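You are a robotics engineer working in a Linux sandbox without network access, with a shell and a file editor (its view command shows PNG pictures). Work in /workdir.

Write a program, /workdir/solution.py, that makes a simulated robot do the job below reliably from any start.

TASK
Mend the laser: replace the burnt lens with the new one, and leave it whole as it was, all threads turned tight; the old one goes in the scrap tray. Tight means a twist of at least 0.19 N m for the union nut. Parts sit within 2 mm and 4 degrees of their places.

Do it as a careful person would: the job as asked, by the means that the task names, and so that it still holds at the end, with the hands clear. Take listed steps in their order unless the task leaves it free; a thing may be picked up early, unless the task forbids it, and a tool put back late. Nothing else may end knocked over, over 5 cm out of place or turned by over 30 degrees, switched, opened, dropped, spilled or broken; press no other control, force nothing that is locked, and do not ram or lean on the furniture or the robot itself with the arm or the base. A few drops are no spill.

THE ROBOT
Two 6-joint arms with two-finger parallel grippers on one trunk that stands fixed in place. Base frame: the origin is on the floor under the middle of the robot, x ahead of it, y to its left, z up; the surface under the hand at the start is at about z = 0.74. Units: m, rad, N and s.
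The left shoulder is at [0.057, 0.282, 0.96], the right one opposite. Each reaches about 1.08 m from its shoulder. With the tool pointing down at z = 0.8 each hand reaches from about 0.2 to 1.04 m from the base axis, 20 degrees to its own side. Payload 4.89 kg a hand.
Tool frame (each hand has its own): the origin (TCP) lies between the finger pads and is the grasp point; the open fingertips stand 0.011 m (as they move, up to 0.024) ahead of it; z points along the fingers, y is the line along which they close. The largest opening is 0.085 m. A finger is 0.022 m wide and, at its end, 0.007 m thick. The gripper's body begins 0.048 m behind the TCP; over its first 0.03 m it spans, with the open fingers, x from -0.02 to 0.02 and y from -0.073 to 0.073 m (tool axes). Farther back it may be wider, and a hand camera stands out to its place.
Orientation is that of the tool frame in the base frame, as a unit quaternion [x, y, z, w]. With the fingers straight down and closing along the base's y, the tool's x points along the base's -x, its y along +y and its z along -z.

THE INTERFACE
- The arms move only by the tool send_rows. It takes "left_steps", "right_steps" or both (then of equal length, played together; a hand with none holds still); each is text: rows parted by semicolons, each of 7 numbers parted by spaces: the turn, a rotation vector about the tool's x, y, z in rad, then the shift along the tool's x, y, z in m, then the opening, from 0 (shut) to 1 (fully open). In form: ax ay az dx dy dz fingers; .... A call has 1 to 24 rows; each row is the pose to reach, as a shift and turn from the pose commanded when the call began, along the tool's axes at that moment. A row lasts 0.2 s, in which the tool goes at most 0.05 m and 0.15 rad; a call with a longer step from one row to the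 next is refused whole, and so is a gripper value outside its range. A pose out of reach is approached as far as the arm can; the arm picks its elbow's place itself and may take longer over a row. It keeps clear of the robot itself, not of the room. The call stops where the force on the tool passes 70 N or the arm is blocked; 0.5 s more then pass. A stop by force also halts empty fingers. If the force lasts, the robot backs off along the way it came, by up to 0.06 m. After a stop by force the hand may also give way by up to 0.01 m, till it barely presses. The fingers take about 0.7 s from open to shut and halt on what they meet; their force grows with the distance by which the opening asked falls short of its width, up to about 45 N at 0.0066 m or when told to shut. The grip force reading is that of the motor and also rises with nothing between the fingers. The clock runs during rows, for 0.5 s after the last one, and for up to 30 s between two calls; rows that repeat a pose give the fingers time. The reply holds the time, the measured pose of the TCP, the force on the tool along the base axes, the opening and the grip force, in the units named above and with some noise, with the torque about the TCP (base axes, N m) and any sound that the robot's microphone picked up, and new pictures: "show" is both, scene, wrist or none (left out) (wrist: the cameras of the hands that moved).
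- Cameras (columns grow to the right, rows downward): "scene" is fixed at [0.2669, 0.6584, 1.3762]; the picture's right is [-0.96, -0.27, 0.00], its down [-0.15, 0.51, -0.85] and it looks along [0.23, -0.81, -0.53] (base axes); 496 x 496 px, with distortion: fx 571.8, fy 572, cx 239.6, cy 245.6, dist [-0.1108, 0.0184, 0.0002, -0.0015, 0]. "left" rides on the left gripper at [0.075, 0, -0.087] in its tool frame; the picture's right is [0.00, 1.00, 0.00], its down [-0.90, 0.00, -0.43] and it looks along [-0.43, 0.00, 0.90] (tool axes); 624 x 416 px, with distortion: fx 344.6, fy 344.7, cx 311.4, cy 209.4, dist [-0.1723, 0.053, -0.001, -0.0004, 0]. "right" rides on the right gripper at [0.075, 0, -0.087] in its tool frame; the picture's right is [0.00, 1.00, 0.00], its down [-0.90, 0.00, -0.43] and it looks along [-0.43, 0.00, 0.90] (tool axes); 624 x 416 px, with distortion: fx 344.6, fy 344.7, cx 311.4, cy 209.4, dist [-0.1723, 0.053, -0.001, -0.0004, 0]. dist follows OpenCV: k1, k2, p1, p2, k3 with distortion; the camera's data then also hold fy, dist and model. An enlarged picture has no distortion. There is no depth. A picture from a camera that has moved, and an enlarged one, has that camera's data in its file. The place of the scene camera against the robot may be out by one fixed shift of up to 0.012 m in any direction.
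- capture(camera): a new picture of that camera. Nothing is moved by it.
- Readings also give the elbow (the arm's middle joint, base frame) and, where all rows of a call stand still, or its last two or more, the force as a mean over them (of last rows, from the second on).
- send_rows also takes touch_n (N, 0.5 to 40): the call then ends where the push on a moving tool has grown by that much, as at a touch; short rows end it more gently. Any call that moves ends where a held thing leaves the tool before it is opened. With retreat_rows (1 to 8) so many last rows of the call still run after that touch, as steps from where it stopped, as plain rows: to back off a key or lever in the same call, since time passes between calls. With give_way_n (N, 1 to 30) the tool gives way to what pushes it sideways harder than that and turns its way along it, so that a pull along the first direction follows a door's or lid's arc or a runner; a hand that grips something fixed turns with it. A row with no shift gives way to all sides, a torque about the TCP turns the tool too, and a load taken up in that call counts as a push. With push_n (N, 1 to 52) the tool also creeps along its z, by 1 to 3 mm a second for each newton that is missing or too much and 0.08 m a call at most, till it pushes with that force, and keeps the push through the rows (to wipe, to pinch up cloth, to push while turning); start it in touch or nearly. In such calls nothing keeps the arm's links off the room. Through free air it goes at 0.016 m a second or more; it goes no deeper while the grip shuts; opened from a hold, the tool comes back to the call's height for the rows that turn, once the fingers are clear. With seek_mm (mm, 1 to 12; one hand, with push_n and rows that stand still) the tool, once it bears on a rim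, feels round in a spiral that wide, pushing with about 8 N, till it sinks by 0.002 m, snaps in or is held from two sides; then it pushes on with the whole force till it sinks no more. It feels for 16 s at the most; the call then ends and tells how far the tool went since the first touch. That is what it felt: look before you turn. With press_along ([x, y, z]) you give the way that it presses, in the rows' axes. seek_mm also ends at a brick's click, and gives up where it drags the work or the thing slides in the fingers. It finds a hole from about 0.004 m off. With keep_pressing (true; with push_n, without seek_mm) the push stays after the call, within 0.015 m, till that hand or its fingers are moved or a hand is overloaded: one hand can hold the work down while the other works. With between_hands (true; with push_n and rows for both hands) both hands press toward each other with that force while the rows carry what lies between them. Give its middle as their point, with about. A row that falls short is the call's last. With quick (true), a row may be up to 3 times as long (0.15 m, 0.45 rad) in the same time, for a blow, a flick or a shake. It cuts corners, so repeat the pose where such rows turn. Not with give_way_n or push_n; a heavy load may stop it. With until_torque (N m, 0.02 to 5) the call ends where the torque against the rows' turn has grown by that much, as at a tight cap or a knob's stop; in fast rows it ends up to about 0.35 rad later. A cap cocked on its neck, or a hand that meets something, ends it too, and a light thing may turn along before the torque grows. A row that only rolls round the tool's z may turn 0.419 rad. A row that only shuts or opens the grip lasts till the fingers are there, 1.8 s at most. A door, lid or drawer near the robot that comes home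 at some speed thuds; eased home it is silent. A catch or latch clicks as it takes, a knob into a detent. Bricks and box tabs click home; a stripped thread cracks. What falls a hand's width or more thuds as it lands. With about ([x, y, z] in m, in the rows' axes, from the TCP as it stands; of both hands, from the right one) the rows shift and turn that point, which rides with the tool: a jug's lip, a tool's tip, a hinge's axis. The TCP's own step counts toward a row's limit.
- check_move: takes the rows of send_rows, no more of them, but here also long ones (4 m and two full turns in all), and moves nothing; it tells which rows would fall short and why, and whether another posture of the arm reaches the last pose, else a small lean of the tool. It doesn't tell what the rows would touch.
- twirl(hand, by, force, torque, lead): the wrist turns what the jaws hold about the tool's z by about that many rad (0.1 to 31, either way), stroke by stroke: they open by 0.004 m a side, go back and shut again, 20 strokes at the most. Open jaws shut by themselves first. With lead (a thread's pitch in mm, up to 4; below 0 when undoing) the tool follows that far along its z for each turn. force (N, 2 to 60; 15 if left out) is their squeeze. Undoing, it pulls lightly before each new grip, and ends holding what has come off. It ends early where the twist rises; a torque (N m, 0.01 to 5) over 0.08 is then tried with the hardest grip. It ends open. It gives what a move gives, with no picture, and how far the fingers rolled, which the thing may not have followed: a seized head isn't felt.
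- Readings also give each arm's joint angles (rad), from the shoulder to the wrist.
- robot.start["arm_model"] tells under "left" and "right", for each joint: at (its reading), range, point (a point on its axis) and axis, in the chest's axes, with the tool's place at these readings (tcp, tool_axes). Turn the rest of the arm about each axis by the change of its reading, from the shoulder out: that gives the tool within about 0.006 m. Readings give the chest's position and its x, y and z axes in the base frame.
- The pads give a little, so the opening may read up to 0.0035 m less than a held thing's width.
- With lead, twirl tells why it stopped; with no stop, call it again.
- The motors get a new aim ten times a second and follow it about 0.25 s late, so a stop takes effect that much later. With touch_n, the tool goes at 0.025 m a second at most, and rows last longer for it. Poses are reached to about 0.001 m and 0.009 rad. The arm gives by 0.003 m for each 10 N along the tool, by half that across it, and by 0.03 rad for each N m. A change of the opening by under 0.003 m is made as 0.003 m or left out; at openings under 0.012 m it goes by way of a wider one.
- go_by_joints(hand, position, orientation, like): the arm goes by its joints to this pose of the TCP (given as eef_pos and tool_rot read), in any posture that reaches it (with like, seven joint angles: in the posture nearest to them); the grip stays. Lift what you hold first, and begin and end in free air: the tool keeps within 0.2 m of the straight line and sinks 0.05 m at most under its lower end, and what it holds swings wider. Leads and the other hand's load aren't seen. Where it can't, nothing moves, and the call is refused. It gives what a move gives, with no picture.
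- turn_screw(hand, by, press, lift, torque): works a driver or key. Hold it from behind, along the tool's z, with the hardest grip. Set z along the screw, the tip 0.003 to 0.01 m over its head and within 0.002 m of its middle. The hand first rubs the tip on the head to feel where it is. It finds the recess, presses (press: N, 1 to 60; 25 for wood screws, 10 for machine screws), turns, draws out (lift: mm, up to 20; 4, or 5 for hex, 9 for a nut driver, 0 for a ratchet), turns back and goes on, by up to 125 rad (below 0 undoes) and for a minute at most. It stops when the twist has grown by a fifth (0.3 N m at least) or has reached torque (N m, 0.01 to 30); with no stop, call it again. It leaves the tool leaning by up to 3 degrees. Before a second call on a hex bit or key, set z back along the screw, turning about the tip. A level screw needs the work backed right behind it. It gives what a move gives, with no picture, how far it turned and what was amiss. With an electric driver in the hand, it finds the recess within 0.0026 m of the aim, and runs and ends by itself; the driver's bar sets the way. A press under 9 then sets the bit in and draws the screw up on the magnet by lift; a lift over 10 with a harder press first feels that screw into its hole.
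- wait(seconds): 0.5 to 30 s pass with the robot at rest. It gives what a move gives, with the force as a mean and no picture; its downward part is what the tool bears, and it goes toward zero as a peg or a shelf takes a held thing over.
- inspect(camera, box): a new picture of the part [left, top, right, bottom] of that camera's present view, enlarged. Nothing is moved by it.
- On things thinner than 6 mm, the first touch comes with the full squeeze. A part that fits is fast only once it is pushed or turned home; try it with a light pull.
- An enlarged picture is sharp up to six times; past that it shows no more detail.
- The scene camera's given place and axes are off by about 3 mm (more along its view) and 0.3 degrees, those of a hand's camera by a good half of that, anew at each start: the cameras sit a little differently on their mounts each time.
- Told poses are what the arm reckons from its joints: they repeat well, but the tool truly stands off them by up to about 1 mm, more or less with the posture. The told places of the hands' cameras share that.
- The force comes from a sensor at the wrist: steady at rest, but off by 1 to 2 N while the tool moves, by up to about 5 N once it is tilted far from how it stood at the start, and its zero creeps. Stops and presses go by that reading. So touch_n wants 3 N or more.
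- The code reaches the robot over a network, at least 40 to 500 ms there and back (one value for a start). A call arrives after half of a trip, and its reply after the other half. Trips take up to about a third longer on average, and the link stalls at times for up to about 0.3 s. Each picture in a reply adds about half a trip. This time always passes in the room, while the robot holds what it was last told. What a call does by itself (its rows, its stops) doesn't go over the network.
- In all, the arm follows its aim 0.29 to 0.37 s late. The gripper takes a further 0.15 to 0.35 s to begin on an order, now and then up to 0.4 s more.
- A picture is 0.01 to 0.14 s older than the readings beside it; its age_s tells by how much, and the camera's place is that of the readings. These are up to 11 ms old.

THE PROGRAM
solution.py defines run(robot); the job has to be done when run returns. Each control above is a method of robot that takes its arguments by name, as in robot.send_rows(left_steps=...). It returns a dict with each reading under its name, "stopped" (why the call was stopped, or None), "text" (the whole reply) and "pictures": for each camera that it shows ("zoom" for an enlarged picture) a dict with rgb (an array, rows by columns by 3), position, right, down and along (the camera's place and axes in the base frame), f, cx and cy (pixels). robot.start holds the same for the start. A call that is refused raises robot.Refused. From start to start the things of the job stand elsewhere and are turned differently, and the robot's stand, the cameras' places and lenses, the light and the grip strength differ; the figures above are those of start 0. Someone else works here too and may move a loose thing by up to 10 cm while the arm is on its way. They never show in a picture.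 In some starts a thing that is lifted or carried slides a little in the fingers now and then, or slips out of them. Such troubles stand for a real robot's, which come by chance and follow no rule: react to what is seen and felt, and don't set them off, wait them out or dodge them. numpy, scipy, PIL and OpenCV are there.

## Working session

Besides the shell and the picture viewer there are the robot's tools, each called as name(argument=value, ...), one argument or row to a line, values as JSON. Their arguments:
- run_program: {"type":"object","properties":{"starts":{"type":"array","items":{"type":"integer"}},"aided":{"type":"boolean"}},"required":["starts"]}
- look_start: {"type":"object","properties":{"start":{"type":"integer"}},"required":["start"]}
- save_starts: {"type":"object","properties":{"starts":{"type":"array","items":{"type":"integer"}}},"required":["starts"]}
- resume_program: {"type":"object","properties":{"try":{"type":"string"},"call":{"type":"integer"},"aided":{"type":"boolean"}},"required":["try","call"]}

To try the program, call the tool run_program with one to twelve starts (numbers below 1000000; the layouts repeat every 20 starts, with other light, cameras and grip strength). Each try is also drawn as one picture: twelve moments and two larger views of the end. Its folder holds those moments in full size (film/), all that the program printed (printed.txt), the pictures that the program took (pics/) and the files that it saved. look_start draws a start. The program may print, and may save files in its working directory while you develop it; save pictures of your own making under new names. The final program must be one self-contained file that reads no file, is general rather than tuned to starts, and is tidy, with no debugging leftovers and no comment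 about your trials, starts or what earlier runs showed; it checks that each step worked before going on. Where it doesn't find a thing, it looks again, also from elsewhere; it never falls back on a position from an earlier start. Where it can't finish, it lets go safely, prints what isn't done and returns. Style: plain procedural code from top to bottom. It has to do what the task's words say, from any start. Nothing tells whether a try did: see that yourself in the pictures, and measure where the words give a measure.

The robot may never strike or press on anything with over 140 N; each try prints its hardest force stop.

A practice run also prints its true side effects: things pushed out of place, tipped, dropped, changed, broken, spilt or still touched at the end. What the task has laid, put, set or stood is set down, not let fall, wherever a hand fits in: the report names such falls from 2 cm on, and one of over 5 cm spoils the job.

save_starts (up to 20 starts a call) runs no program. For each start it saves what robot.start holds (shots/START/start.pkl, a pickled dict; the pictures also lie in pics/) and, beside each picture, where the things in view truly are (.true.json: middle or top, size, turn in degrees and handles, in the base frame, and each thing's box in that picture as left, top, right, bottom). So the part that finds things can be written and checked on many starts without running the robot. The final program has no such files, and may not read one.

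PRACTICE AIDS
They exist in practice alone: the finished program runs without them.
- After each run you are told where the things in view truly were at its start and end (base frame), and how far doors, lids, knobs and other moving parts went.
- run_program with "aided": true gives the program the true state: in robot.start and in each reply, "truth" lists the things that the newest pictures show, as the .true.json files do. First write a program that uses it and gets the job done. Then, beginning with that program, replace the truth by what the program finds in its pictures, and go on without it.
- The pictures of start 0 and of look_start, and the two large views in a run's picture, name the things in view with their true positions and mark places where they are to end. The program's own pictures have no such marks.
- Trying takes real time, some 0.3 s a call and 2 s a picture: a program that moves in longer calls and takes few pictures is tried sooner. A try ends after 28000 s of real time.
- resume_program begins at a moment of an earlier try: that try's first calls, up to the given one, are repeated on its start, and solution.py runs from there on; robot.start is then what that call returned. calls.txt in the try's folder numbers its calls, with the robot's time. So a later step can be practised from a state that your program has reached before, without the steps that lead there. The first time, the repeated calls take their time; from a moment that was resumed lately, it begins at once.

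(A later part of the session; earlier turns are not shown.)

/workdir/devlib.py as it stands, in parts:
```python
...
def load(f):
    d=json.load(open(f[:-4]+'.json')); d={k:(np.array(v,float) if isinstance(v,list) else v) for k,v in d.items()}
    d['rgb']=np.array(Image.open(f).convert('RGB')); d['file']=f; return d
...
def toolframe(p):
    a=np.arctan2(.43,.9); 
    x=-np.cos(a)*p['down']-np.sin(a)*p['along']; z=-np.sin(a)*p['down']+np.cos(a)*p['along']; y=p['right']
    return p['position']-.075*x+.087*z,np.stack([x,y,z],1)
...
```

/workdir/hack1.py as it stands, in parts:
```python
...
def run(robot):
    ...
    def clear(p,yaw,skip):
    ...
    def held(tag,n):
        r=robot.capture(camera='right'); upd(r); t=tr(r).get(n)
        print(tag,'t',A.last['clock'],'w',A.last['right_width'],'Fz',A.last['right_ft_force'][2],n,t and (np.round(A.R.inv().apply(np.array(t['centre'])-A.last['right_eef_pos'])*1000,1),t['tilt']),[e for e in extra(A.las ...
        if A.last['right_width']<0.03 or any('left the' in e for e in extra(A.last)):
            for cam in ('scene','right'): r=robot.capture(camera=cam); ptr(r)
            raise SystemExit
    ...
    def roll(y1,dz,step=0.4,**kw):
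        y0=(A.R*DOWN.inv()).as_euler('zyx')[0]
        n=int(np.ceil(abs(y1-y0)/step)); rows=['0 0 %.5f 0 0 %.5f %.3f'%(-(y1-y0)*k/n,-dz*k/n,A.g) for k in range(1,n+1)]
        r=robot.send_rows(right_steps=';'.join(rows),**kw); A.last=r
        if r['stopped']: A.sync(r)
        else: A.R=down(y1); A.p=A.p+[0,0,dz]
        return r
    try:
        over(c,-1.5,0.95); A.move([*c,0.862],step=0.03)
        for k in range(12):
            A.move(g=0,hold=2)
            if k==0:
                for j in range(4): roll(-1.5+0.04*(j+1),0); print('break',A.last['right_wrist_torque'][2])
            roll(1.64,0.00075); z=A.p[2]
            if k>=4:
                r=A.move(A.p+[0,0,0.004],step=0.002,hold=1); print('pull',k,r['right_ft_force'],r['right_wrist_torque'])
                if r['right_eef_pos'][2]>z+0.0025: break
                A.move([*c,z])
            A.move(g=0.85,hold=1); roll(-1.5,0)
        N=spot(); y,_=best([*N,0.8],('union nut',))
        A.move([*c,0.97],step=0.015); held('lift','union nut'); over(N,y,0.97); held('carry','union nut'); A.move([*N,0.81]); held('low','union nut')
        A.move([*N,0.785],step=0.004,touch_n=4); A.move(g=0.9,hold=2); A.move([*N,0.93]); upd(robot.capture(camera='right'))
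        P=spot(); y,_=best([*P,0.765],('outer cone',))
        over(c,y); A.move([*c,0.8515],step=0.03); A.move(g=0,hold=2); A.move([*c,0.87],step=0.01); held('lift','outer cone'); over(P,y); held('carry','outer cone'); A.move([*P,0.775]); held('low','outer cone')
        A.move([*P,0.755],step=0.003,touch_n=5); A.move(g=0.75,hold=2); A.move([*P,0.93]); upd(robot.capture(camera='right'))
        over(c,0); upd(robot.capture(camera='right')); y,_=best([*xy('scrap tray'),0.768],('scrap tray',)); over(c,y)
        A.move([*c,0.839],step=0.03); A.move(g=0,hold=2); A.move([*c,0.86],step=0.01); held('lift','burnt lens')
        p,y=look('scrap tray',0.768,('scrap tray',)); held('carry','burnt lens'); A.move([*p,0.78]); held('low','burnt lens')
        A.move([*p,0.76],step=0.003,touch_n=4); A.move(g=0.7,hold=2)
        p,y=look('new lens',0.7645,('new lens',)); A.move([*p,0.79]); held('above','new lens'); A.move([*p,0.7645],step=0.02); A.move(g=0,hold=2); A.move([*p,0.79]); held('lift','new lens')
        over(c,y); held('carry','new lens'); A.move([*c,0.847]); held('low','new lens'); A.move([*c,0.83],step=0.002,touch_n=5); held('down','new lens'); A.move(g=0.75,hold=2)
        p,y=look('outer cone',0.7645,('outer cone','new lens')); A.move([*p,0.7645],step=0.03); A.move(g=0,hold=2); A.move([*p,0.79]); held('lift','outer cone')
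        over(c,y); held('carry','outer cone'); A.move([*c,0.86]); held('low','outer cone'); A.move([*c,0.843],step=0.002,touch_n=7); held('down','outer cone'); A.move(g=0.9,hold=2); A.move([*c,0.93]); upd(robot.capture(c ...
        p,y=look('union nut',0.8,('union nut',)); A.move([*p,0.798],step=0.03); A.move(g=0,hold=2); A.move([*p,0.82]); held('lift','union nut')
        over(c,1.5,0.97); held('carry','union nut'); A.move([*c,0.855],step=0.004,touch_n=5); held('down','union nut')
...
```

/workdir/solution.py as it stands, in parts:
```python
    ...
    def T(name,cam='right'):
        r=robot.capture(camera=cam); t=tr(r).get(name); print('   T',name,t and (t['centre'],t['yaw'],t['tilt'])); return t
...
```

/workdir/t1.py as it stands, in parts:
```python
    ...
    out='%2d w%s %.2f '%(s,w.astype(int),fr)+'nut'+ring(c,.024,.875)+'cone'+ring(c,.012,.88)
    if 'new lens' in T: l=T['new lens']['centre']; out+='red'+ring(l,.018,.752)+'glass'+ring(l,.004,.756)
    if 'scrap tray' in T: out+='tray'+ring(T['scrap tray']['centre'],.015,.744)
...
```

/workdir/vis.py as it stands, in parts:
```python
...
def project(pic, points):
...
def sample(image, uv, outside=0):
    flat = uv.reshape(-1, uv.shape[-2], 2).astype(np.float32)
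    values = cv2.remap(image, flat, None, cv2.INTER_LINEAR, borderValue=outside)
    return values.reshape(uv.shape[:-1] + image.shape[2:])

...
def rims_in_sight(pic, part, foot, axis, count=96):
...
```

```bash
cd /workdir && cat > t6.py <<'EOF'
from devlib import *; from vis import *
from scipy.ndimage import gaussian_filter
np.set_printoptions(precision=2,suppress=True,linewidth=200)
acc=pickle.load(open('v/acc.pkl','rb'))
def resid(p,part,f,a):
    """per point: offset (px) to strongest edge near by, its strength, and d(px)/d(r,z)"""
    image=np.sqrt(p['rgb'].astype(np.float32)+6); across=np.arange(-8,8.01,.25)
    pts,uv,seen=rims_in_sight(p,part,f,a)
    n=(np.roll(uv,1,1)-np.roll(uv,-1,1))[...,::-1]*[1,-1]; n/=np.linalg.norm(n,axis=-1,keepdims=True)
    strip=sample(image,uv[:,:,None]+n[:,:,None]*across[:,None])
    e=np.linalg.norm(gaussian_filter(strip,(0,1,3.2,0),(0,0,1,0),mode='wrap'),axis=-1)*2
    w=np.abs(across)<=2.5; k=e[...,w].argmax(-1); off=across[w][k]; st=e[...,w].max(-1); ok=seen&(np.abs(off)<2.4)&(st>.05)
    out=pts-f; out-=(out@a)[...,None]*a; out/=np.linalg.norm(out,axis=-1,keepdims=True)
    J=[((project(p,pts+d*.001)-uv)*n).sum(-1) for d in (out,a)]
    return off,st,ok,J,out@(p['position']-f)>0
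for name in acc:
    part=PARTS[name]
    for it in range(4):
        D=[]
        for p,f,a in acc[name]:
            t,M=toolframe(p); f,a,q=fit(p,part,f,-M[:,2],[M[:,0]*.003,M[:,1]*.002,M[:,2]*.003],[M[:,1]*.0005])
            D.append((*resid(p,part,f,a),q))
        print(name,'q',np.mean([d[-1] for d in D]).round(3))
        new=[]
        for k,(r,z) in enumerate(part['rims']):
            A=np.concatenate([np.c_[d[3][0][k],d[3][1][k]][d[2][k]] for d in D]); b=np.concatenate([d[0][k][d[2][k]] for d in D]); s=np.concatenate([d[1][k][d[2][k]] for d in D])
            w=s/(s+.1); x=np.zeros(2)
            for _ in range(5):
                W=w/(1+((A@x-b)/.5)**2); x=np.linalg.solve(A.T@(A*W[:,None])+np.eye(2)*(1+W.sum()*.05),A.T@(W*b))
            if k==0: x[0]=0 if it<9 else x[0]
            new.append((round(r+x[0],2),round(z+x[1],2)))
            if it==3: print('   ',new[-1],'n',len(b)//len(D),'strength',np.median(s).round(2),'rms',np.median(np.abs(A@x-b)).round(2))
        part['rims']=new
EOF
python3 t6.py
```

```text
nut q 0.289
nut q 0.29
nut q 0.291
nut q 0.291
    (np.float64(29.0), np.float64(0.54)) n 37 strength 1.27 rms 0.27
    (np.float64(29.09), np.float64(68.94)) n 69 strength 0.52 rms 0.26
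    (np.float64(27.13), np.float64(71.16)) n 86 strength 0.58 rms 0.21
    (np.float64(18.81), np.float64(71.19)) n 95 strength 0.53 rms 0.17
stack q 0.198
stack q 0.222
stack q 0.226
stack q 0.236
    (np.float64(22.0), np.float64(-0.03)) n 38 strength 0.26 rms 0.57
    (np.float64(22.33), np.float64(10.78)) n 43 strength 0.98 rms 0.19
    (np.float64(22.35), np.float64(21.53)) n 45 strength 0.61 rms 0.34
    (np.float64(22.42), np.float64(33.08)) n 44 strength 0.77 rms 0.26
    (np.float64(21.7), np.float64(42.18)) n 65 strength 0.76 rms 0.3
    (np.float64(17.95), np.float64(42.07)) n 57 strength 0.3 rms 0.17
    (np.float64(7.2), np.float64(66.38)) n 33 strength 0.43 rms 0.18
    (np.float64(3.49), np.float64(66.43)) n 31 strength 0.93 rms 0.2
lens q 0.186
lens q 0.212
lens q 0.215
lens q 0.216
    (np.float64(22.0), np.float64(0.39)) n 40 strength 0.81 rms 0.21
    (np.float64(22.02), np.float64(11.3)) n 91 strength 0.49 rms 0.41
    (np.float64(13.91), np.float64(16.08)) n 85 strength 0.21 rms 0.33
    (np.float64(10.89), np.float64(15.77)) n 96 strength 0.93 rms 0.38
```

```bash
cd /workdir
cat > main.py <<'EOF'
"""Replace the burnt lens of a laser head, with the right arm and its camera.

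The union nut is unscrewed and parked, the rings and cones above the lens are lifted off as one stack and parked,
the burnt lens is set down in the scrap tray, and the head is built up again on the new lens and tightened.
"""
from types import SimpleNamespace

import cv2
import numpy as np
from scipy.ndimage import distance_transform_edt, gaussian_filter, gaussian_filter1d
from scipy.spatial.transform import Rotation

MM = 0.001
EAST, NORTH, UP = np.eye(3)
FULL_OPENING = 0.085
CELL = 0.005
TRIES = 5

PITCH = 0.0015
THREAD_LENGTH = 0.0045
STROKE_YAWS = (-1.5, 1.64)
TIGHT = 0.4

TRAY_HALF = np.array([0.06, 0.05])
TRAY_HEIGHT = 0.025
TRAY_FLOOR = 0.004

# The parts are solids of revolution. seat is the foot's height over the table when fitted, and hold the TCP's height
# over the foot. profile and rims are (radius, height) in mm; patches are rings (radius, height, colour, wanted).
LENS = dict(radius=0.022, height=0.016, seat=0.075, hold=0.0245,
            profile=[(22, 0), (22, 12), (14, 12), (14, 16)],
            rims=[(22, 0.4), (22, 11.3), (13.9, 16), (10.9, 15.8)])
PARTS = {
    'new lens': dict(LENS, patches=[(18, 12, 'red', True), (6, 16, 'pale', True), (31, 8, 'red', False)]),
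    'burnt lens': dict(LENS, patches=[(18, 12, 'red', True), (6, 16, 'pale', False), (6, 16, 'red', False),
                                      (31, 8, 'red', False)]),
    'stack': dict(radius=0.022, height=0.066, seat=0.087, hold=0.0245,
                  profile=[(22, 0), (22, 42), (18, 42), (7, 66)],
                  rims=[(22, 0), (22, 10.2), (22, 21), (22, 32.3), (21.7, 42), (18, 42), (7, 66), (3.5, 66)],
                  patches=[(19, 42, 'copper', True), (10, 56, 'copper', True), (29, 42, 'copper', False)]),
    'nut': dict(radius=0.029, height=0.071, seat=0.064, hold=0.058,
                profile=[(29, 0), (29, 69), (27, 71)],
                rims=[(29, 0.5), (29, 69), (27.1, 71.1), (18.8, 71.1)],
                patches=[(26, 71, 'dark', True), (21, 71, 'dark', True), (26, 35, 'dark', True),
                         (38, 55, 'dark', False)]),
}
WHOLE_HEAD = dict(radius=0.029, height=0.089, seat=0.064,
                  profile=[(29, 0), (29, 69), (27, 71), (16, 71), (7, 89)],
                  rims=[(29, 69), (27.1, 71.1), (18.8, 71.1), (7, 89), (3.5, 89)],
                  patches=[(25, 71, 'dark', True), (14, 74, 'copper', True), (8, 84, 'copper', True)])


class Slipped(Exception):
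    """The part is not, or no longer, in the fingers."""


class Stuck(Exception):
    """The job cannot go on."""


# ---------------------------------------------------------------- pictures

def ramp(value, zero, one):
    return np.clip((value - zero) / (one - zero), 0, 1)


def colour_maps(rgb):
    """How much each pixel looks like each material. The table's wood is the reference for brightness and cast."""
    image = cv2.GaussianBlur(rgb.astype(np.float32) / 255, (0, 0), 0.8)
    hue, sat, val = cv2.split(cv2.cvtColor(image, cv2.COLOR_RGB2HSV))
    woody = (hue > 12) & (hue < 60) & (sat > 0.2) & (sat < 0.6) & (val > 0.25)
    usual = np.float32([0.7, 0.56, 0.4])
    reference = np.median(image[woody], axis=0) if woody.mean() > 0.03 else usual
    glaring_wood = (val > 0.97) & (hue > 20) & (hue < 65) & (sat > 0.1) & (sat < 0.45)
    hue, sat, val = cv2.split(cv2.cvtColor(image * (usual / reference), cv2.COLOR_RGB2HSV))
    hue = (hue + 90) % 360 - 90
    lit = ramp(val, 0.1, 0.18)
    wood = ramp(hue, 20, 25) * ramp(hue, 46, 41) * ramp(sat, 0.24, 0.3) * ramp(sat, 0.64, 0.57) * ramp(val, 0.3, 0.38)
    return {'wood': np.maximum(wood, glaring_wood),
            'red': ramp(hue, -25, -15) * ramp(hue, 15, 10) * ramp(sat, 0.2, 0.35) * lit,
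            'copper': ramp(hue, 9, 14) * ramp(hue, 32, 27) * ramp(sat, 0.48, 0.58) * lit,
            'yellow': ramp(hue, 34, 39) * ramp(hue, 75, 65) * ramp(sat, 0.55, 0.66) * lit,
            'dark': ramp(val, 0.42, 0.3) * ramp(sat * val, 0.17, 0.11),
            'pale': ramp(sat, 0.34, 0.24) * ramp(val, 0.36, 0.5) * ~glaring_wood}


def project(pic, points):
    offset = points - pic['position']
    depth = np.maximum(offset @ pic['along'], 1e-3)
    x, y = offset @ pic['right'] / depth, offset @ pic['down'] / depth
    k1, k2, p1, p2, k3 = pic['dist']
    r2 = np.minimum(x * x + y * y, 3)
    k = 1 + r2 * (k1 + r2 * (k2 + r2 * k3))
    u = x * k + 2 * p1 * x * y + p2 * (r2 + 2 * x * x)
    v = y * k + 2 * p2 * x * y + p1 * (r2 + 2 * y * y)
    return np.stack([pic['f'] * u + pic['cx'], pic['fy'] * v + pic['cy']], -1)


def sample(image, pixels):
    grid = pixels.reshape(-1, pixels.shape[-2], 2).astype(np.float32)
    return cv2.remap(image, grid, None, cv2.INTER_LINEAR).reshape(pixels.shape[:-1] + image.shape[2:])


def circle(radius, height, count=16):
    angle = np.linspace(0, 2 * np.pi, count, endpoint=False)
    return np.stack([radius * np.cos(angle), radius * np.sin(angle), np.full(count, height)], 1)


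def grid_round(centre, half, step):
    """A square of level points round a point, as rows x columns x 3."""
    line = np.arange(-round(half / step), round(half / step) + 1) * step
    return centre + line[:, None, None] * EAST + line[None, :, None] * NORTH


def take_picture(job):
    """A picture from the hand, with its colour maps and the mask of what the fingers and their load leave open."""
    reply = job.robot.capture(camera='right')
    note_readings(job, reply)
    pic = dict(reply['pictures']['right'])
    for key in ('position', 'right', 'down', 'along'):
        pic[key] = np.array(pic[key], float)
    pic['position'] += job.turn.apply(job.camera_error)
    pic.update(colour_maps(pic['rgb']))
    half = job.width / 2 - 0.004
    (left, top), (right, _) = project(pic, job.position + job.turn.apply([[0.016, -half, 0.024], [0.016, half, 0.024]]))
    pic['open'] = np.ones(pic['rgb'].shape[:2], np.float32)
    pic['open'][int(top):, :int(left)] = pic['open'][int(top):, int(right):] = 0
    if job.held:
        part = PARTS[job.held]
        foot = job.position + job.turn.apply(job.held_foot)
        ends = [foot + circle(part['radius'] + 0.004, height) for height in (-0.004, part['height'])]
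        cv2.fillConvexPoly(pic['open'], cv2.convexHull(project(pic, np.vstack(ends)).astype(np.int32)), 0)
    if job.wood is not None and pic['position'][2] > job.table + 0.2:
        note_free_wood(job, pic)
    return pic


def match(pic, patches, places):
    """For each place, how well the picture shows the wanted colours on patches of points round it (0 to 1)."""
    score = np.ones(len(places))
    for points, colour, wanted in patches:
        alive = np.flatnonzero(score > 0.05)[:32000]
        score[score <= 0.05] = 0
        if len(alive):
            pixels = project(pic, places[alive, None] + points)
            seen = sample(pic['open'], pixels)
            share = (sample(pic[colour], pixels) * seen).sum(1) / np.maximum(seen.sum(1), 0.6 * len(points))
            score[alive] *= share if wanted else 1 - share
    return score


def ring_patches(part):
    return [(circle(radius * MM, height * MM), colour, wanted) for radius, height, colour, wanted in part['patches']]


def visible_rims(pic, part, foot, axis):
    """Points on the rims of a part, their pixels, and which of them the part itself does not hide."""
    frame = Rotation.align_vectors([axis], [UP])[0].as_matrix()
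    local = np.array([circle(radius * MM, height * MM, 96) for radius, height in part['rims']])
    sight = (pic['position'] - foot) @ frame - local
    sight /= np.linalg.norm(sight, axis=-1, keepdims=True)
    ray = local[:, :, None] + sight[:, :, None] * np.geomspace(0.002, 0.1, 16)[:, None]
    radii, heights = np.array(part['profile']).T * MM
    hidden = np.hypot(ray[..., 0], ray[..., 1]) < np.interp(ray[..., 2], heights, radii, 0, 0) - 0.0002
    points = foot + local @ frame.T
    pixels = project(pic, points)
    framed = ((pixels > 2) & (pixels < np.array(pic['rgb'].shape[1::-1]) - 3)).all(-1)
    return points, pixels, framed & ~hidden.any(-1)


def fit_rims(pics, part, foot, axis, shifts, turns=()):
    """Shift and turn a part, within the given spans, till its rims lie on edges in the pictures.

    Returns its foot, its axis and how well the rims and edges agree.
    """
    moves = np.array([[*shift, 0, 0, 0] for shift in shifts] + [[0, 0, 0, *turn] for turn in turns])
    images = [np.sqrt(pic['rgb'].astype(np.float32) + 6) for pic in pics]
    across = np.arange(-48, 48.1, 0.5)
    middle_height = np.mean(part['rims'], 0)[1] * MM
    random = np.random.default_rng(0)
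    spread = np.eye(len(moves)) / 2
    for blur in (3.0, 2.2, 1.4, 1.0, 0.6, 0.6):
        middle = foot + middle_height * axis
        edges, slopes = [], []
        for pic, image in zip(pics, images):
            points, pixels, seen = visible_rims(pic, part, foot, axis)
            normal = (np.roll(pixels, 1, 1) - np.roll(pixels, -1, 1))[..., ::-1] * [1, -1]
            normal /= np.linalg.norm(normal, axis=-1, keepdims=True) + 1e-9
            strips = sample(image, pixels[:, :, None] + normal[:, :, None] * across[:, None])
            change = gaussian_filter(strips, (0, 1, 1.6, 0), (0, 0, 1, 0), mode='wrap')
            edges.append(np.linalg.norm(change, axis=-1)[seen])
            moved = points[seen] + 0.01 * (moves[:, None, :3] + np.cross(moves[:, None, 3:], points[seen] - middle))
            slopes.append(((project(pic, moved) - pixels[seen]) * normal[seen]).sum(-1) / 0.01)
        edge = np.vstack(edges)
        if len(edge) < 40:
            return foot, axis, 0.0
        edge = edge / (edge + 0.1)
        ridge = gaussian_filter1d(edge, blur) - gaussian_filter1d(edge, 6 + 2 * blur)
        tried = random.normal(size=(2000, len(moves))) @ spread
        column = np.rint((tried @ np.hstack(slopes) - across[0]) * 2).astype(int).clip(0, len(across) - 1)
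        agreement = ridge[np.arange(len(ridge)), column].mean(1)
        ranked = tried[np.argsort(-agreement)]
        spread = 1.2 * np.linalg.cholesky(np.cov(ranked[:60].T)).T
        step = ranked[:1 if blur > 1 else 10].mean(0) @ moves
        axis = Rotation.from_rotvec(step[3:]).apply(axis)
        foot = middle + step[:3] - middle_height * axis
    return foot, axis, agreement.max()


# ---------------------------------------------------------------- the arm

def tool_turn(yaw, lean=0.0):
    """Fingers down, the camera on the robot's side at yaw 0; a positive lean tips the fingers away from the camera."""
    return Rotation.from_euler('ZY', [yaw, np.pi - lean])


def note_readings(job, reply):
    job.position = np.array(reply['right_eef_pos'], float)
    job.turn = Rotation.from_quat(reply['right_tool_rot'])
    job.force = np.array(reply['right_ft_force'], float)
    job.twist = reply['right_wrist_torque'][2]
    job.width = reply['right_width']
    x, y, z = job.turn.as_matrix().T
    pan = reply['right_joint angles'][0]
    job.yaw = pan + (np.arctan2(-y[0], y[1]) - pan + np.pi) % (2 * np.pi) - np.pi
    job.lean = np.arctan2(-x[2], -z[2])


def send(job, rows, **stops):
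    """Play rows of (turn, shift) with the present opening. Returns whether the call was stopped."""
    text = '; '.join(' '.join(f'{value:.5f}' for value in (*row, job.opening / FULL_OPENING)) for row in rows)
    reply = job.robot.send_rows(right_steps=text, **stops)
    note_readings(job, reply)
    if job.held and (job.width < 0.03 or 'left the tool' in reply['text']):
        raise Slipped
    return bool(reply['stopped'])


def move(job, target, yaw=None, lean=None, step=0.04, **stops):
    """Go straight to a pose. Returns whether something stopped the hand on the way."""
    goal = np.array([*target, job.yaw if yaw is None else yaw, job.lean if lean is None else lean])
    for _ in range(6):
        start = np.array([*job.position, job.yaw, job.lean])
        way = goal - start
        count = int(max(np.linalg.norm(way[:3]) / step, np.linalg.norm(way[3:]) / 0.13)) + 1
        back = job.turn.inv()
        rows = [[*(back * tool_turn(*pose[3:])).as_rotvec(), *back.apply(pose[:3] - start[:3])]
                for pose in np.linspace(start, goal, count + 1)[1:25]]
        if send(job, rows, **stops):
            return True
        if count <= 24:
            break
    return False


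def move_exactly(job, target, yaw=None, lean=None):
    yaw, lean = job.yaw if yaw is None else yaw, job.lean if lean is None else lean
    for _ in range(4):
        move(job, target, yaw, lean, step=0.025)
        if np.linalg.norm(job.position - target) < 0.0004:
            break


def travel(job, target, yaw, lean=0.0):
    """Rise over everything that stands near the head, go across, and come down to the target."""
    hang = -job.turn.apply(job.held_foot)[2] if job.held else 0.025
    tops = [job.head_top] + [foot[2] + PARTS[name]['height'] for name, foot in job.loose.items()]
    height = max(max(tops) + 0.015 + hang, min(target[2], job.position[2]))
    step = 0.025 if job.held else 0.04
    ways = [(np.array([*target[:2], max(height, target[2])]), yaw, lean), (np.array(target), yaw, lean)]
    if job.position[2] < height - 0.002:
        ways.insert(0, (np.array([*job.position[:2], height]), None, None))
    for point, way_yaw, way_lean in ways:
        if move(job, point, way_yaw, way_lean, step):
            raise Stuck('the arm met something on its way')


def set_fingers(job, opening):
    job.opening = opening
    send(job, [np.zeros(6)] * 2)


def roll(job, angle, rise=0.0, step=0.4, **stops):
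    """Roll the tool about its own axis, anticlockwise seen from above. Returns whether the call was stopped."""
    count = min(int(abs(angle) / step) + 1, 24)
    return send(job, [np.array([0, 0, -angle, 0, 0, -rise]) * (row + 1) / count for row in range(count)], **stops)


def spare_reach(job, position, yaw=0.0, lean=0.0):
    """How much farther out the arm could take the tool from this pose."""
    wrist = position - tool_turn(yaw, lean).apply([0, 0, 0.242]) - job.shoulder
    longest = np.hypot(np.sqrt(max(0.817 ** 2 - wrist[2] ** 2, 0)) + 0.1, 0.133)
    return longest - np.hypot(*wrist[:2])


def within_reach(job, position, yaw=0.0, lean=0.0):
    """The position itself, or the nearest one toward the shoulder that the arm reaches with some to spare."""
    outward = (position - job.shoulder) * [1, 1, 0]
    return position - outward / np.linalg.norm(outward) * max(0.015 - spare_reach(job, position, yaw, lean), 0)


def park_left_arm(robot):
    position = np.array(robot.start['left_eef_pos'], float)
    way = np.array([min(position[0], 0.45), max(position[1], 0.5), max(position[2], 1.12)]) - position
    shift = Rotation.from_quat(robot.start['left_tool_rot']).inv().apply(way)
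    count = min(int(np.linalg.norm(way) / 0.04) + 1, 24)
    rows = [' '.join(f'{value:.4f}' for value in (0, 0, 0, *shift * (row + 1) / count, 1)) for row in range(count)]
    robot.send_rows(left_steps='; '.join(rows))


# ---------------------------------------------------------------- room on the table

def standing_things(job):
    """Name, foot, radius and height of the head and of the parts that stand loose."""
    things = [(name, foot, PARTS[name]['radius'], PARTS[name]['height']) for name, foot in job.loose.items()]
    return things + [('head', job.head, 0.031, job.head_top - job.table)]


def note_free_wood(job, pic):
    """Bring the map of bare table up to date wherever this picture shows the table."""
    pixels = project(pic, job.cells)
    seen = sample(pic['open'], pixels) > 0.99
    sight = (pic['position'] - job.cells) / (pic['position'][2] - job.table)
    for _, foot, radius, height in standing_things(job):
        for level in np.linspace(0.01, height, 8):
            seen &= np.linalg.norm((job.cells + level * sight - foot)[..., :2], axis=-1) > radius + 0.006
    wood = cv2.morphologyEx(pic['wood'], cv2.MORPH_OPEN, np.ones((7, 7), np.uint8))
    job.wood[seen] = sample(wood, pixels)[seen] > 0.3


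def height_map(job, without=None):
    """How high things may stand over each cell. What is not known is taken to rise steeply from its outline."""
    height = np.where(job.wood, 0, np.minimum(0.005 + 1.5 * CELL * distance_transform_edt(~job.wood), 0.3))
    if job.tray is not None:
        centre, yaw = job.tray
        local = Rotation.from_euler('z', -yaw).apply((job.cells - centre).reshape(-1, 3))
        outside = (np.abs(local[:, :2]) - TRAY_HALF).max(1).reshape(height.shape)
        height[outside < 0.015] = np.minimum(height[outside < 0.015], TRAY_HEIGHT)
        height[outside < 0] = TRAY_HEIGHT
        height[outside < -0.008] = 0
    for name, foot, radius, top in standing_things(job):
        distance = np.linalg.norm((job.cells - foot)[..., :2], axis=-1)
        if name == without:
            height[distance < radius + 0.008] = 0
        else:
            height[distance < radius] = foot[2] + top - job.table
    return height


def clearance(job, height, position, yaws, lean, opening):
    """For each yaw, the gap between the hand and the things on the table."""
    half = opening / 2
    finger = [(0.006, half + 0.003, 0.016, 0.005), (-0.006, half + 0.003, 0.016, 0.005),
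              (0, half + 0.009, -0.004, 0.012), (0, half + 0.016, -0.03, 0.016), (0, 0.05, -0.065, 0.02)]
    balls = np.array([(x, side * y, z, radius) for x, y, z, radius in finger for side in (-1, 1)]
                     + [(0, 0, -0.09, 0.042), (0, 0, -0.16, 0.05), (0.075, 0, -0.087, 0.03), (0.045, 0, -0.1, 0.02)])
    near = (height > 0) & (np.linalg.norm((job.cells - position)[..., :2], axis=-1) < 0.17)
    columns, tops = job.cells[near][:, :2], job.table + height[near]
    gaps = []
    for yaw in yaws:
        centres = position + tool_turn(yaw, lean).apply(balls[:, :3])
        beside = np.linalg.norm(centres[:, None, :2] - columns, axis=-1)
        above = np.maximum(centres[:, 2:] - tops, 0)
        gaps.append((np.hypot(beside, above) - balls[:, 3:]).min(initial=0.1))
    return np.array(gaps)


def best_yaw(job, height, position, opening, lean=0.0):
    """The yaw that gives the hand most room at a position, and that room."""
    yaws = np.arange(-1.8, 3.0, 0.15)
    gaps = np.minimum(clearance(job, height, position, yaws, lean, opening), 0.025)
    best = np.argmax(gaps - 0.0015 * np.abs(yaws) - 0.0005 * np.abs(yaws - job.yaw))
    return yaws[best], gaps[best]


def parking_place(job, part):
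    """A place on bare table near the head with room for a part and for the hand."""
    height = height_map(job)
    room = CELL * distance_transform_edt((height == 0) & job.wood)
    merit = np.minimum(room, 0.07) - 0.1 * np.linalg.norm(job.cells - job.head, axis=-1)
    merit[room < part['radius'] + 0.01] = -np.inf
    choices = []
    for index in np.argsort(-merit[::3, ::3].ravel())[:40]:
        foot, worth = job.cells[::3, ::3].reshape(-1, 3)[index], merit[::3, ::3].ravel()[index]
        if np.isfinite(worth) and spare_reach(job, foot + 0.25 * UP) > 0.03 and len(choices) < 8:
            gap = best_yaw(job, height, foot + part['hold'] * UP, 2 * part['radius'] + 0.018)[1]
            choices.append((worth + gap, index, foot))
    if not choices:
        raise Stuck('there is no free place on the table to park a part')
    return max(choices)[2]


# ---------------------------------------------------------------- finding things

def find_head(job):
    """Search the table from above for the black nut round the copper cone, and confirm it from straight over it."""
    patches = ring_patches(WHOLE_HEAD)
    move(job, [*job.position[:2], max(job.position[2], 1.1)])
    for view in ([0.5, 0], [0.68, 0], [0.35, 0], [0.55, -0.25], [0.5, 0.2]):
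        move(job, [*view, 1.12], 0.0, 0.0)
        places = grid_round(np.array([*view, job.table + WHOLE_HEAD['seat']]), 0.33, 0.004).reshape(-1, 3)
        score = match(take_picture(job), patches, places)
        if score.max() < 0.3:
            continue
        foot = places[score.argmax()]
        move(job, within_reach(job, np.array([*foot[:2], 1.06])), 0.0, 0.0)
        pic = take_picture(job)
        places = grid_round(foot, 0.04, 0.002).reshape(-1, 3)
        score = match(pic, patches, places)
        foot, _, agreement = fit_rims([pic], WHOLE_HEAD, places[score.argmax()], UP, [0.004 * EAST, 0.004 * NORTH])
        if score.max() > 0.5 and agreement > 0.06:
            return np.array([*foot[:2], job.table])
    raise Stuck('the laser head was not found')


def measure_head(job):
    """Fix the head's axis, the table's height and the camera's mounting error. Returns the pictures taken."""
    job.cells = grid_round(job.head, 0.35, CELL)
    job.wood = np.zeros(job.cells.shape[:2], bool)
    seat = WHOLE_HEAD['seat'] * UP
    pics, feet, terms = [], [], []
    for yaw in (0.0, 1.5, 3.0, STROKE_YAWS[0]):
        travel(job, job.head + 0.22 * UP, yaw)
        pics.append(take_picture(job))
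        feet.append(fit_rims(pics[-1:], WHOLE_HEAD, job.head + seat, UP, [0.005 * EAST, 0.005 * NORTH])[0][:2])
        terms.append(np.hstack([np.eye(2), job.turn.as_matrix()[:2, :2]]))
    # The mounting error turns with the hand and the head does not.
    job.head[:2] = np.linalg.lstsq(np.vstack(terms), np.hstack(feet), rcond=None)[0][:2]

    top = job.head + seat + (PARTS['nut']['height'] + 0.022) * UP
    set_fingers(job, 0.041)
    move_exactly(job, top + 0.012 * UP, STROKE_YAWS[0], 0.0)
    if not move(job, top - 0.012 * UP, step=0.001, touch_n=4):
        raise Stuck('the nut was not felt where it was seen')
    rise = job.position[2] - top[2]
    job.table += rise
    job.head_top += rise
    job.head[2] = job.cells[..., 2] = job.table
    move(job, job.position + 0.006 * UP)

    set_fingers(job, FULL_OPENING)
    move_exactly(job, job.head + seat + (PARTS['nut']['hold'] + 0.02) * UP, STROKE_YAWS[0], 0.0)
    foot = fit_rims([take_picture(job)], WHOLE_HEAD, job.head + seat, UP, 0.005 * np.eye(3))[0]
    job.camera_error = job.turn.inv().apply(job.head + seat - foot)
    return pics


def spot_part(job, pic, name):
    """The foot of a part that stands upright on the table in this picture, or None."""
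    part = PARTS[name]
    places = grid_round(job.head, 0.35, 0.004).reshape(-1, 3)
    for other, foot, radius, _ in standing_things(job):
        if other != name:
            places = places[np.linalg.norm((places - foot)[:, :2], axis=1) > radius + 0.012]
    off_paper = (circle(part['radius'] + 0.012, 0), 'pale', False)
    score = match(pic, ring_patches(part) + [off_paper], places)
    for _ in range(3):
        if score.max() < 0.3:
            break
        guess = places[score.argmax()]
        foot, _, agreement = fit_rims([pic], part, guess, UP, [0.006 * EAST, 0.006 * NORTH])
        if agreement > 0.08:
            return foot
        score[np.linalg.norm(places - guess, axis=1) < 0.015] = 0
    return None


def spot_tray(job, pic):
    """The centre and the yaw of the scrap tray in this picture, or None."""
    edge = np.array([(side, along) for side in (-1, 1) for along in np.linspace(-1, 1, 7)])
    outline = np.vstack([edge, edge[:, ::-1]])

    def best(places, yaws, margin):
        found = []
        for yaw in yaws:
            rings = [Rotation.from_euler('z', yaw).apply(np.c_[outline * half, np.full(len(outline), TRAY_HEIGHT)])
                     for half in (TRAY_HALF / 2, TRAY_HALF - margin, TRAY_HALF + margin)]
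            score = match(pic, [(ring, 'yellow', wanted) for ring, wanted in zip(rings, (True, True, False))], places)
            found.append((score.max(), yaw, places[score > score.max() - 0.02].mean(0)))
        return max(found)

    score, yaw, centre = best(grid_round(job.head, 0.35, 0.01).reshape(-1, 3), np.arange(0, np.pi, 0.26), 0.012)
    if score < 0.55:
        return None
    _, yaw, centre = best(grid_round(centre, 0.016, 0.002).reshape(-1, 3), yaw + np.linspace(-0.3, 0.3, 13), 0.004)
    return centre, yaw


def search_views(job):
    """Poses from which the whole work area round the head is seen."""
    views = [(0, 0, 0.0), (-0.1, -0.1, 0.0), (-0.1, 0.1, 0.0), (0, 0.1, 1.5), (0, -0.1, -1.5), (0, 0, 3.0)]
    return [(within_reach(job, job.head + [x, y, 0.31]), yaw) for x, y, yaw in views]


def locate_part(job, name):
    """Find a loose part, first where it was last seen. Leaves the hand over it and returns its foot."""
    part = PARTS[name]
    views = search_views(job)
    for _ in range(15):
        aim = job.loose.get(name)
        if aim is not None:
            yaw = best_yaw(job, height_map(job, name), aim + part['hold'] * UP, 2 * part['radius'] + 0.018)[0]
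            travel(job, within_reach(job, np.array([*aim[:2], job.table + 0.2])), yaw)
        elif views:
            travel(job, *views.pop(0))
        else:
            break
        job.loose.pop(name, None)
        foot = spot_part(job, take_picture(job), name)
        if foot is not None:
            job.loose[name] = foot
            if aim is not None and np.linalg.norm(foot - aim) < 0.01:
                return foot
    raise Stuck(f'the {name} was not found standing on the table')


def locate_tray(job):
    """Find the scrap tray, first where it was last seen, and leave the hand over it."""
    views = search_views(job)
    for _ in range(15):
        aim = job.tray
        if aim is not None:
            travel(job, within_reach(job, aim[0] + 0.01 * EAST + 0.17 * UP), 0.0)
        elif views:
            travel(job, *views.pop(0))
        else:
            break
        job.tray = spot_tray(job, take_picture(job))
        if aim is not None and job.tray is not None and np.linalg.norm(job.tray[0] - aim[0]) < 0.02:
            return
    raise Stuck('the scrap tray was not found')


def pose_on_head(job, name):
    """Look at the head from two sides. Returns the part's foot and axis if it is there, else None."""
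    part = PARTS[name]
    seat = job.head + part['seat'] * UP
    pics = []
    for yaw in (job.yaw, job.yaw + (1.5 if job.yaw < 0.6 else -1.5)):
        travel(job, seat + (part['height'] + 0.045) * UP, yaw)
        pics.append(take_picture(job))
    places = grid_round(seat, 0.012, 0.002).reshape(-1, 3)
    score = np.minimum(*[match(pic, ring_patches(part)[:2], places) for pic in pics])
    if score.max() < 0.4:
        return None
    foot, axis, agreement = fit_rims(pics, part, seat, UP, 0.005 * np.eye(3), [0.06 * EAST, 0.06 * NORTH])
    return (foot, axis) if agreement > 0.08 else None


# ---------------------------------------------------------------- taking and putting

def look_at_load(job):
    """Measure where the held part sits in the fingers."""
    x, y, z = job.turn.as_matrix().T
    pic = take_picture(job)
    foot, axis = job.position + job.turn.apply(job.held_foot), job.turn.apply(job.held_axis)
    for span in (1, 2.5):
        shifts, turns = [0.004 * span * x, 0.002 * y, 0.004 * span * z], [0.06 * span * y]
        found = fit_rims([pic], PARTS[job.held], foot, axis, shifts, turns)
        if found[2] > 0.12:
            job.held_foot = job.turn.inv().apply(found[0] - job.position) * [1, 0, 1]
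            job.held_axis = job.turn.inv().apply(found[1])
            return True
    return False


def pose_for(job, foot, yaw):
    """The tool's position, yaw and lean that stand the held part upright on a point."""
    lean = np.arctan2(-job.held_axis[0], -job.held_axis[2])
    return foot - tool_turn(yaw, lean).apply(job.held_foot), yaw, lean


def held_height(job):
    return job.position[2] + job.turn.apply(job.held_foot)[2]


def close_on(job, name, foot):
    """Shut the fingers on an upright part and check that it is between them."""
    set_fingers(job, 0.0)
    if abs(job.width - 2 * PARTS[name]['radius']) > 0.004:
        raise Slipped
    job.held = name
    job.held_foot = job.turn.inv().apply(foot - job.position) * [1, 0, 1]
    job.held_axis = job.turn.inv().apply(UP)


def reach_down(job, name, foot, yaw):
    """Bring the open fingers down round an upright part, feeling for anything in the way."""
    part = PARTS[name]
    move_exactly(job, foot + (part['height'] + 0.028) * UP, yaw, 0.0)
    if move(job, foot + part['hold'] * UP, step=0.005, touch_n=5):
        raise Slipped
    move_exactly(job, foot + part['hold'] * UP, yaw, 0.0)


def let_go(job):
    """Open the fingers a little and draw them straight up."""
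    part = PARTS[job.held] if job.held else PARTS['nut']
    job.held = None
    set_fingers(job, min(max(job.width, 2 * part['radius']) + 0.014, FULL_OPENING))
    move(job, job.position + part['height'] * UP, step=0.015)


def take_from_table(job, name):
    part = PARTS[name]
    set_fingers(job, FULL_OPENING)
    foot = locate_part(job, name)
    opening = 2 * part['radius'] + 0.018
    yaw = best_yaw(job, height_map(job, name), foot + part['hold'] * UP, opening)[0]
    set_fingers(job, opening)
    travel(job, foot + (part['height'] + 0.035) * UP, yaw)
    foot, _, agreement = fit_rims([take_picture(job)], part, foot, UP, [0.004 * EAST, 0.004 * NORTH])
    if agreement < 0.1:
        raise Slipped
    reach_down(job, name, foot, yaw)
    close_on(job, name, foot)
    del job.loose[name]


def take_from_head(job, name, foot):
    part = PARTS[name]
    yaw = STROKE_YAWS[0] if name == 'nut' else 0.0
    travel(job, foot + (part['height'] + 0.035) * UP, yaw)
    set_fingers(job, 2 * part['radius'] + 0.018)
    reach_down(job, name, foot, yaw)
    if name == 'nut':
        unscrew(job)
    else:
        close_on(job, name, foot)
    move(job, job.position + (job.head_top if name == 'nut' else foot[2] + 0.004) * UP
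         + (0.012 - held_height(job)) * UP, step=0.008)


def set_down(job, foot, yaw):
    """Stand the held part on the table or in the tray."""
    name = job.held
    travel(job, *pose_for(job, foot + 0.02 * UP, yaw))
    look_at_load(job)
    move(job, *pose_for(job, foot + 0.006 * UP, yaw))
    move(job, *pose_for(job, foot - 0.012 * UP, yaw), step=0.001, touch_n=4)
    job.loose[name] = np.array([*(job.position + job.turn.apply(job.held_foot))[:2], foot[2]])
    let_go(job)


def seat_on_head(job):
    """Lower the held part onto the head till it bears on its seat. Returns whether it got there."""
    name, part = job.held, PARTS[job.held]
    depth = job.table + part['seat'] + (THREAD_LENGTH if name == 'nut' else 0)
    yaw = STROKE_YAWS[1] if name == 'nut' else 0.0
    over = np.array([*job.head[:2], job.head_top + 0.008])
    travel(job, *pose_for(job, over, yaw))
    for nudge in [np.zeros(3), np.zeros(3), *circle(0.002, 0, 6)]:
        look_at_load(job)
        move_exactly(job, *pose_for(job, over + nudge, yaw))
        for level, step in ((depth + 0.006, 0.004), (depth - 0.005, 0.001)):
            if move(job, *pose_for(job, np.array([*(over + nudge)[:2], level]), yaw), step=step, touch_n=4):
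                break
        if held_height(job) < depth + 0.002:
            return True
        over[2] = held_height(job) + 0.005
        move(job, job.position + 0.005 * UP)
    return False


# ---------------------------------------------------------------- the thread

def comes_free(job):
    """Pull lightly on the nut. If the thread still holds it, go back."""
    before = job.position[2]
    send(job, [[0, 0, 0, 0, 0, -0.002], [0, 0, 0, 0, 0, -0.004], [0, 0, 0, 0, 0, -0.004]])
    if job.position[2] > before + 0.0025:
        return True
    send(job, [[0, 0, 0, 0, 0, 0.004]])
    return False


def unscrew(job):
    """Undo the nut by half turns till it can be lifted, and keep hold of it."""
    seat = job.head + PARTS['nut']['seat'] * UP
    for stroke in range(14):
        close_on(job, 'nut', seat + min(stroke * PITCH / 2, THREAD_LENGTH) * UP)
        roll(job, np.pi, PITCH / 2)
        if stroke >= 4 and comes_free(job):
            return
        job.held = None
        set_fingers(job, 0.072)
        roll(job, -np.pi)
    raise Stuck('the nut does not come off its thread')


def screw_on(job):
    """Run the nut that rests on its thread down by half turns, then tighten it. Returns the twist reached."""
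    foot = job.head + (PARTS['nut']['seat'] + THREAD_LENGTH) * UP
    for stroke in range(14):
        job.held = None
        set_fingers(job, 0.072)
        roll(job, STROKE_YAWS[1] - job.yaw)
        move_exactly(job, foot + PARTS['nut']['hold'] * UP, STROKE_YAWS[1], 0.0)
        slack = job.twist
        close_on(job, 'nut', foot)
        send(job, [[0, 0, 0, 0, 0, 0.001]])
        if roll(job, -np.pi, -PITCH / 2, step=0.14, until_torque=0.12):
            for _ in range(8):
                if job.twist - slack > TIGHT:
                    return job.twist - slack
                roll(job, -0.09, step=0.004, until_torque=max(TIGHT - job.twist + slack, 0.08))
        foot[2] = max(foot[2] - PITCH / 2, job.table + PARTS['nut']['seat'])
    raise Stuck('the nut does not get tight')


# ---------------------------------------------------------------- the steps

def recover(job):
    """After a slip or a missed grip, open the fingers and rise clear."""
    job.held = None
    set_fingers(job, max(job.opening, 0.07))
    move(job, np.array([*job.position[:2], max(job.position[2], job.head_top + 0.04)]), step=0.02)


def take_off(job, name, top_after):
    """Take a part off the head and park it, or set it down in the scrap tray if it is the burnt lens."""
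    part = PARTS[name]
    foot = job.head + part['seat'] * UP
    for _ in range(TRIES):
        try:
            if foot is not None:
                take_from_head(job, name, foot)
                job.head_top = job.table + top_after
            elif name == 'burnt lens':
                take_from_table(job, name)
            if name == 'burnt lens':
                locate_tray(job)
                place = within_reach(job, job.tray[0] + 0.03 * UP) + (TRAY_FLOOR - 0.03) * UP
            else:
                place = parking_place(job, part)
            set_down(job, place, best_yaw(job, height_map(job), place + part['hold'] * UP, job.width + 0.014)[0])
            return
        except Slipped:
            recover(job)
            pose = pose_on_head(job, name)
            foot = pose and pose[0]
            if pose is None and name != 'burnt lens':
                locate_part(job, name)
                return
    raise Stuck(f'the {name} could not be taken off')


def put_on(job, name):
    """Fetch a part from the table and seat it on the head."""
    part = PARTS[name]
    seat = job.head + part['seat'] * UP
    for _ in range(TRIES):
        try:
            take_from_table(job, name)
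            if not seat_on_head(job):
                raise Stuck(f'the {name} does not go onto the head')
            if name == 'nut':
                return
            let_go(job)
        except Slipped:
            recover(job)
        pose = pose_on_head(job, name)
        if pose and np.linalg.norm(pose[0] - seat) < 0.002 and pose[1][2] > np.cos(0.05):
            job.head_top = seat[2] + part['height']
            return
    raise Stuck(f'the {name} could not be seated')


def run(robot):
    job = SimpleNamespace(robot=robot, opening=FULL_OPENING, held=None, held_foot=None, held_axis=None,
                          camera_error=np.zeros(3), table=0.74, head=None, head_top=0.0, tray=None, loose={},
                          cells=None, wood=None, shoulder=np.array(robot.start['chest position']) + [0.06, -0.42, 0])
    note_readings(job, robot.start)
    job.head_top = job.table + WHOLE_HEAD['seat'] + WHOLE_HEAD['height']
    try:
        park_left_arm(robot)
        job.head = find_head(job)
        for pic in measure_head(job):
            job.tray = job.tray or spot_tray(job, pic)
            if 'new lens' not in job.loose and (foot := spot_part(job, pic, 'new lens')) is not None:
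                job.loose['new lens'] = foot
        take_off(job, 'nut', PARTS['stack']['seat'] + PARTS['stack']['height'])
        take_off(job, 'stack', LENS['seat'] + LENS['height'])
        take_off(job, 'burnt lens', LENS['seat'] + 0.004)
        put_on(job, 'new lens')
        put_on(job, 'stack')
        put_on(job, 'nut')
        twist = screw_on(job)
        let_go(job)
        move(job, within_reach(job, job.head + [-0.1, 0, 0.3]), 0.0, 0.0)
        print(f'Done: the new lens is in, the nut is tight ({twist:.2f} N m) and the burnt lens is in the scrap tray.')
    except (Stuck, Slipped) as trouble:
        print(f'Not finished: {trouble}')
EOF
cat > dev.py <<'EOF'
"""development wrapper: logs calls, fits and truth; the program itself is main.py"""
import sys, time, pickle, functools, importlib, traceback, numpy as np
sys.path.insert(0,'/workdir')
import main as M
np.set_printoptions(precision=4,suppress=True,linewidth=250)
LOG=[]; S={'n':0,'clock':0,'truth':{},'pics':[], 'depth':0}
def log(*a):
    with open('log.txt','a') as f: f.write('  '*S['depth']+' '.join(str(x) for x in a)+'\n')
NAMES={'union nut':'nut','outer cone':'cone','inner cone':'inner','powder ring':'powder','seal ring':'seal','new lens':'new','burnt lens':'burnt','scrap tray':'tray'}
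class Spy:
    Refused=Exception
    def __init__(s,r): s.r=r; s.start=r.start; s.Refused=r.Refused; s.truth(r.start)
    def truth(s,r):
        t=r.get('truth') or []
        if isinstance(t,dict): t=t.get('things',[])
        out=[]
        for o in t:
            if o['name'] in NAMES:
                c=o.get('centre',o.get('top')); v=(round(c[0]*1000),round(c[1]*1000),round(o['foot_top_z'][0]*1000) if 'foot_top_z' in o else c[2],o.get('tilt'))
                if S['truth'].get(o['name'])!=v: out.append('%s%s'%(NAMES[o['name']],v))
                S['truth'][o['name']]=v
        if out: log('TRUTH',*out)
    def __getattr__(s,name):
        fn=getattr(s.r,name)
        def call(**kw):
            r=fn(**kw); S['n']+=1; S['clock']=r.get('clock',0)
            ex=[l for l in r['text'].split('\n') if not l.startswith(('left_','right_','chest','clock')) and 'joints allow' not in l and 'pics/' not in l and l.strip()]
            opts={k:v for k,v in kw.items() if 'steps' not in k}; rows=kw.get('right_steps','')
            if 'right_eef_pos' in r:
                log('#%d t%.1f'%(S['n'],S['clock']),name[:4],opts or '','n%d'%len(rows.split(';')) if rows else '','p',np.round(np.array(r['right_eef_pos'])*1000,1),'F',r['right_ft_force'],'Tz',r['right_wrist_torque'][2],'w',r['right_width'],'|'.join(ex)[:230])
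            else: log('#%d'%S['n'],name,'|'.join(ex)[:300])
            s.truth(r); return r
        return call
def short(x):
    if isinstance(x,np.ndarray): return str(np.round(x*1000,1)) if x.size<=3 else 'arr'
    if isinstance(x,(tuple,list)): return '('+', '.join(short(v) for v in x)+')'
    if isinstance(x,dict): return '{}'
    if isinstance(x,(float,np.floating)): return '%.3f'%x
    if hasattr(x,'robot'): return ''
    return str(x)
def trace(name,head=True,after=None):
    if not hasattr(M,name): return
    fn=getattr(M,name)
    @functools.wraps(fn)
    def w(*a,**k):
        if head: log('>>',name,*[short(x) for x in a]); S['depth']+=1
        t=time.process_time()
        try: r=fn(*a,**k)
        except Exception as e:
            if head: S['depth']-=1
            log('!!',name,type(e).__name__,e); raise
        if head: S['depth']-=1
        if r is not None or after or not head: log('<<',name,short(r),after(*a) if after else '','cpu%.1f'%(time.process_time()-t))
        return r
    setattr(M,name,w)
def setup():
    importlib.reload(M)
    for n in ('find_head','locate_part','locate_tray','pose_on_head','take_from_table','take_from_head','set_down','seat_on_head','unscrew','screw_on','recover','take_off','put_on','let_go')+EXTRA: trace(n)
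    trace('measure_head',after=lambda j:'head %s table %.4f cam %s'%(short(j.head),j.table,short(j.camera_error)))
    trace('look_at_load',False,after=lambda j:'foot %s tilt %.1f'%(short(j.held_foot),np.degrees(np.arctan2(-j.held_axis[0],-j.held_axis[2]))))
    for n in ('fit_rims','spot_part','spot_tray','parking_place','best_yaw'): 
        if n!='best_yaw': trace(n,False)
    tp=M.take_picture
    def take(job,*a,**k):
        p=tp(job,*a,**k); S['job']=job; S['pics'].append(dict(n=S['n'],cam=job.camera_error.copy(),truth=dict(S['truth']),held=job.held,position=job.position.copy(),quat=job.turn.as_quat(),width=job.width)); return p
    M.take_picture=take
EXTRA=()
def run(robot):
    setup()
    try: M.run(Spy(robot))
    except Exception: log(traceback.format_exc()); print(traceback.format_exc()[-600:])
    job=S.get('job')
    pickle.dump(dict(pics=S['pics'],job={k:v for k,v in vars(job).items() if k!='robot'} if job else None),open('dump.pkl','wb'))
EOF
cat > solution.py <<'EOF'
import sys; sys.path.insert(0,'/workdir')
from dev import run
EOF
python3 -c "
import pickle,main
for s in (0,3,7,12): d=pickle.load(open(f'shots/{s}/start.pkl','rb')); print(d['chest position'],d['right_eef_pos'],d['left_eef_pos'],d['right_tool_rot'])
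print(d['arm_model']['right'])
"
```

```text
[0.0001, -0.0001, 0.96] [0.5284, -0.1858, 1.0981] [0.4879, 0.276, 1.1192] [0.0, 1.0, 0.0, -0.001]
[0.0, -0.0, 0.9601] [0.544, -0.1343, 1.1106] [0.6219, 0.2771, 1.0635] [0.0, 1.0, 0.0, 0.0]
[-0.0, 0.0003, 0.9599] [0.5091, -0.2339, 1.1247] [0.5196, 0.2091, 1.1016] [-0.001, 1.0, 0.001, 0.0]
[0.0, -0.0001, 0.9597] [0.688, -0.3864, 1.0553] [0.5784, 0.2203, 1.0896] [0.0, 1.0, 0.001, 0.003]
{'at': [-0.16249, 0.30421, 0.0, 1.44286, 1.75109, 1.56818, -0.16301], 'range': [[-2.96706, 2.96706], [-1.65806, 1.95477], [0.0, 0.0], [0.03491, 2.86234], [-1.15192, 4.76475], [-2.96706, 2.96706], [-3.05433, 3.05433]], 'point': [[0.06, -0.42, 0.0], [0.0823, -0.2838, 0.0], [0.0823, -0.2838, 0.0], [0.1867, -0.4337, 0.4055], [0.5676, -0.4961, 0.3368], [0.5881, -0.3708, 0.3368], [0.6873, -0.3867, 0.2372]], 'axis': [[0.0, 0.0, 1.0], [0.1617, 0.9868, 0.0], [0.0, 0.0, 0.0], [0.1617, 0.9868, 0.0], [-0.1617, -0.9868, 0.0], [-0.9868, 0.1617, -0.0041], [0.0045, 0.0019, -1.0]], 'slides': [False, False, False, False, False, False, False], 'tcp': [0.6879, -0.3865, 0.0951], 'tool_axes': [[-1.0, -0.0007, -0.0045], [-0.0007, 1.0, 0.0019], [0.0045, 0.0019, -1.0]]}
```

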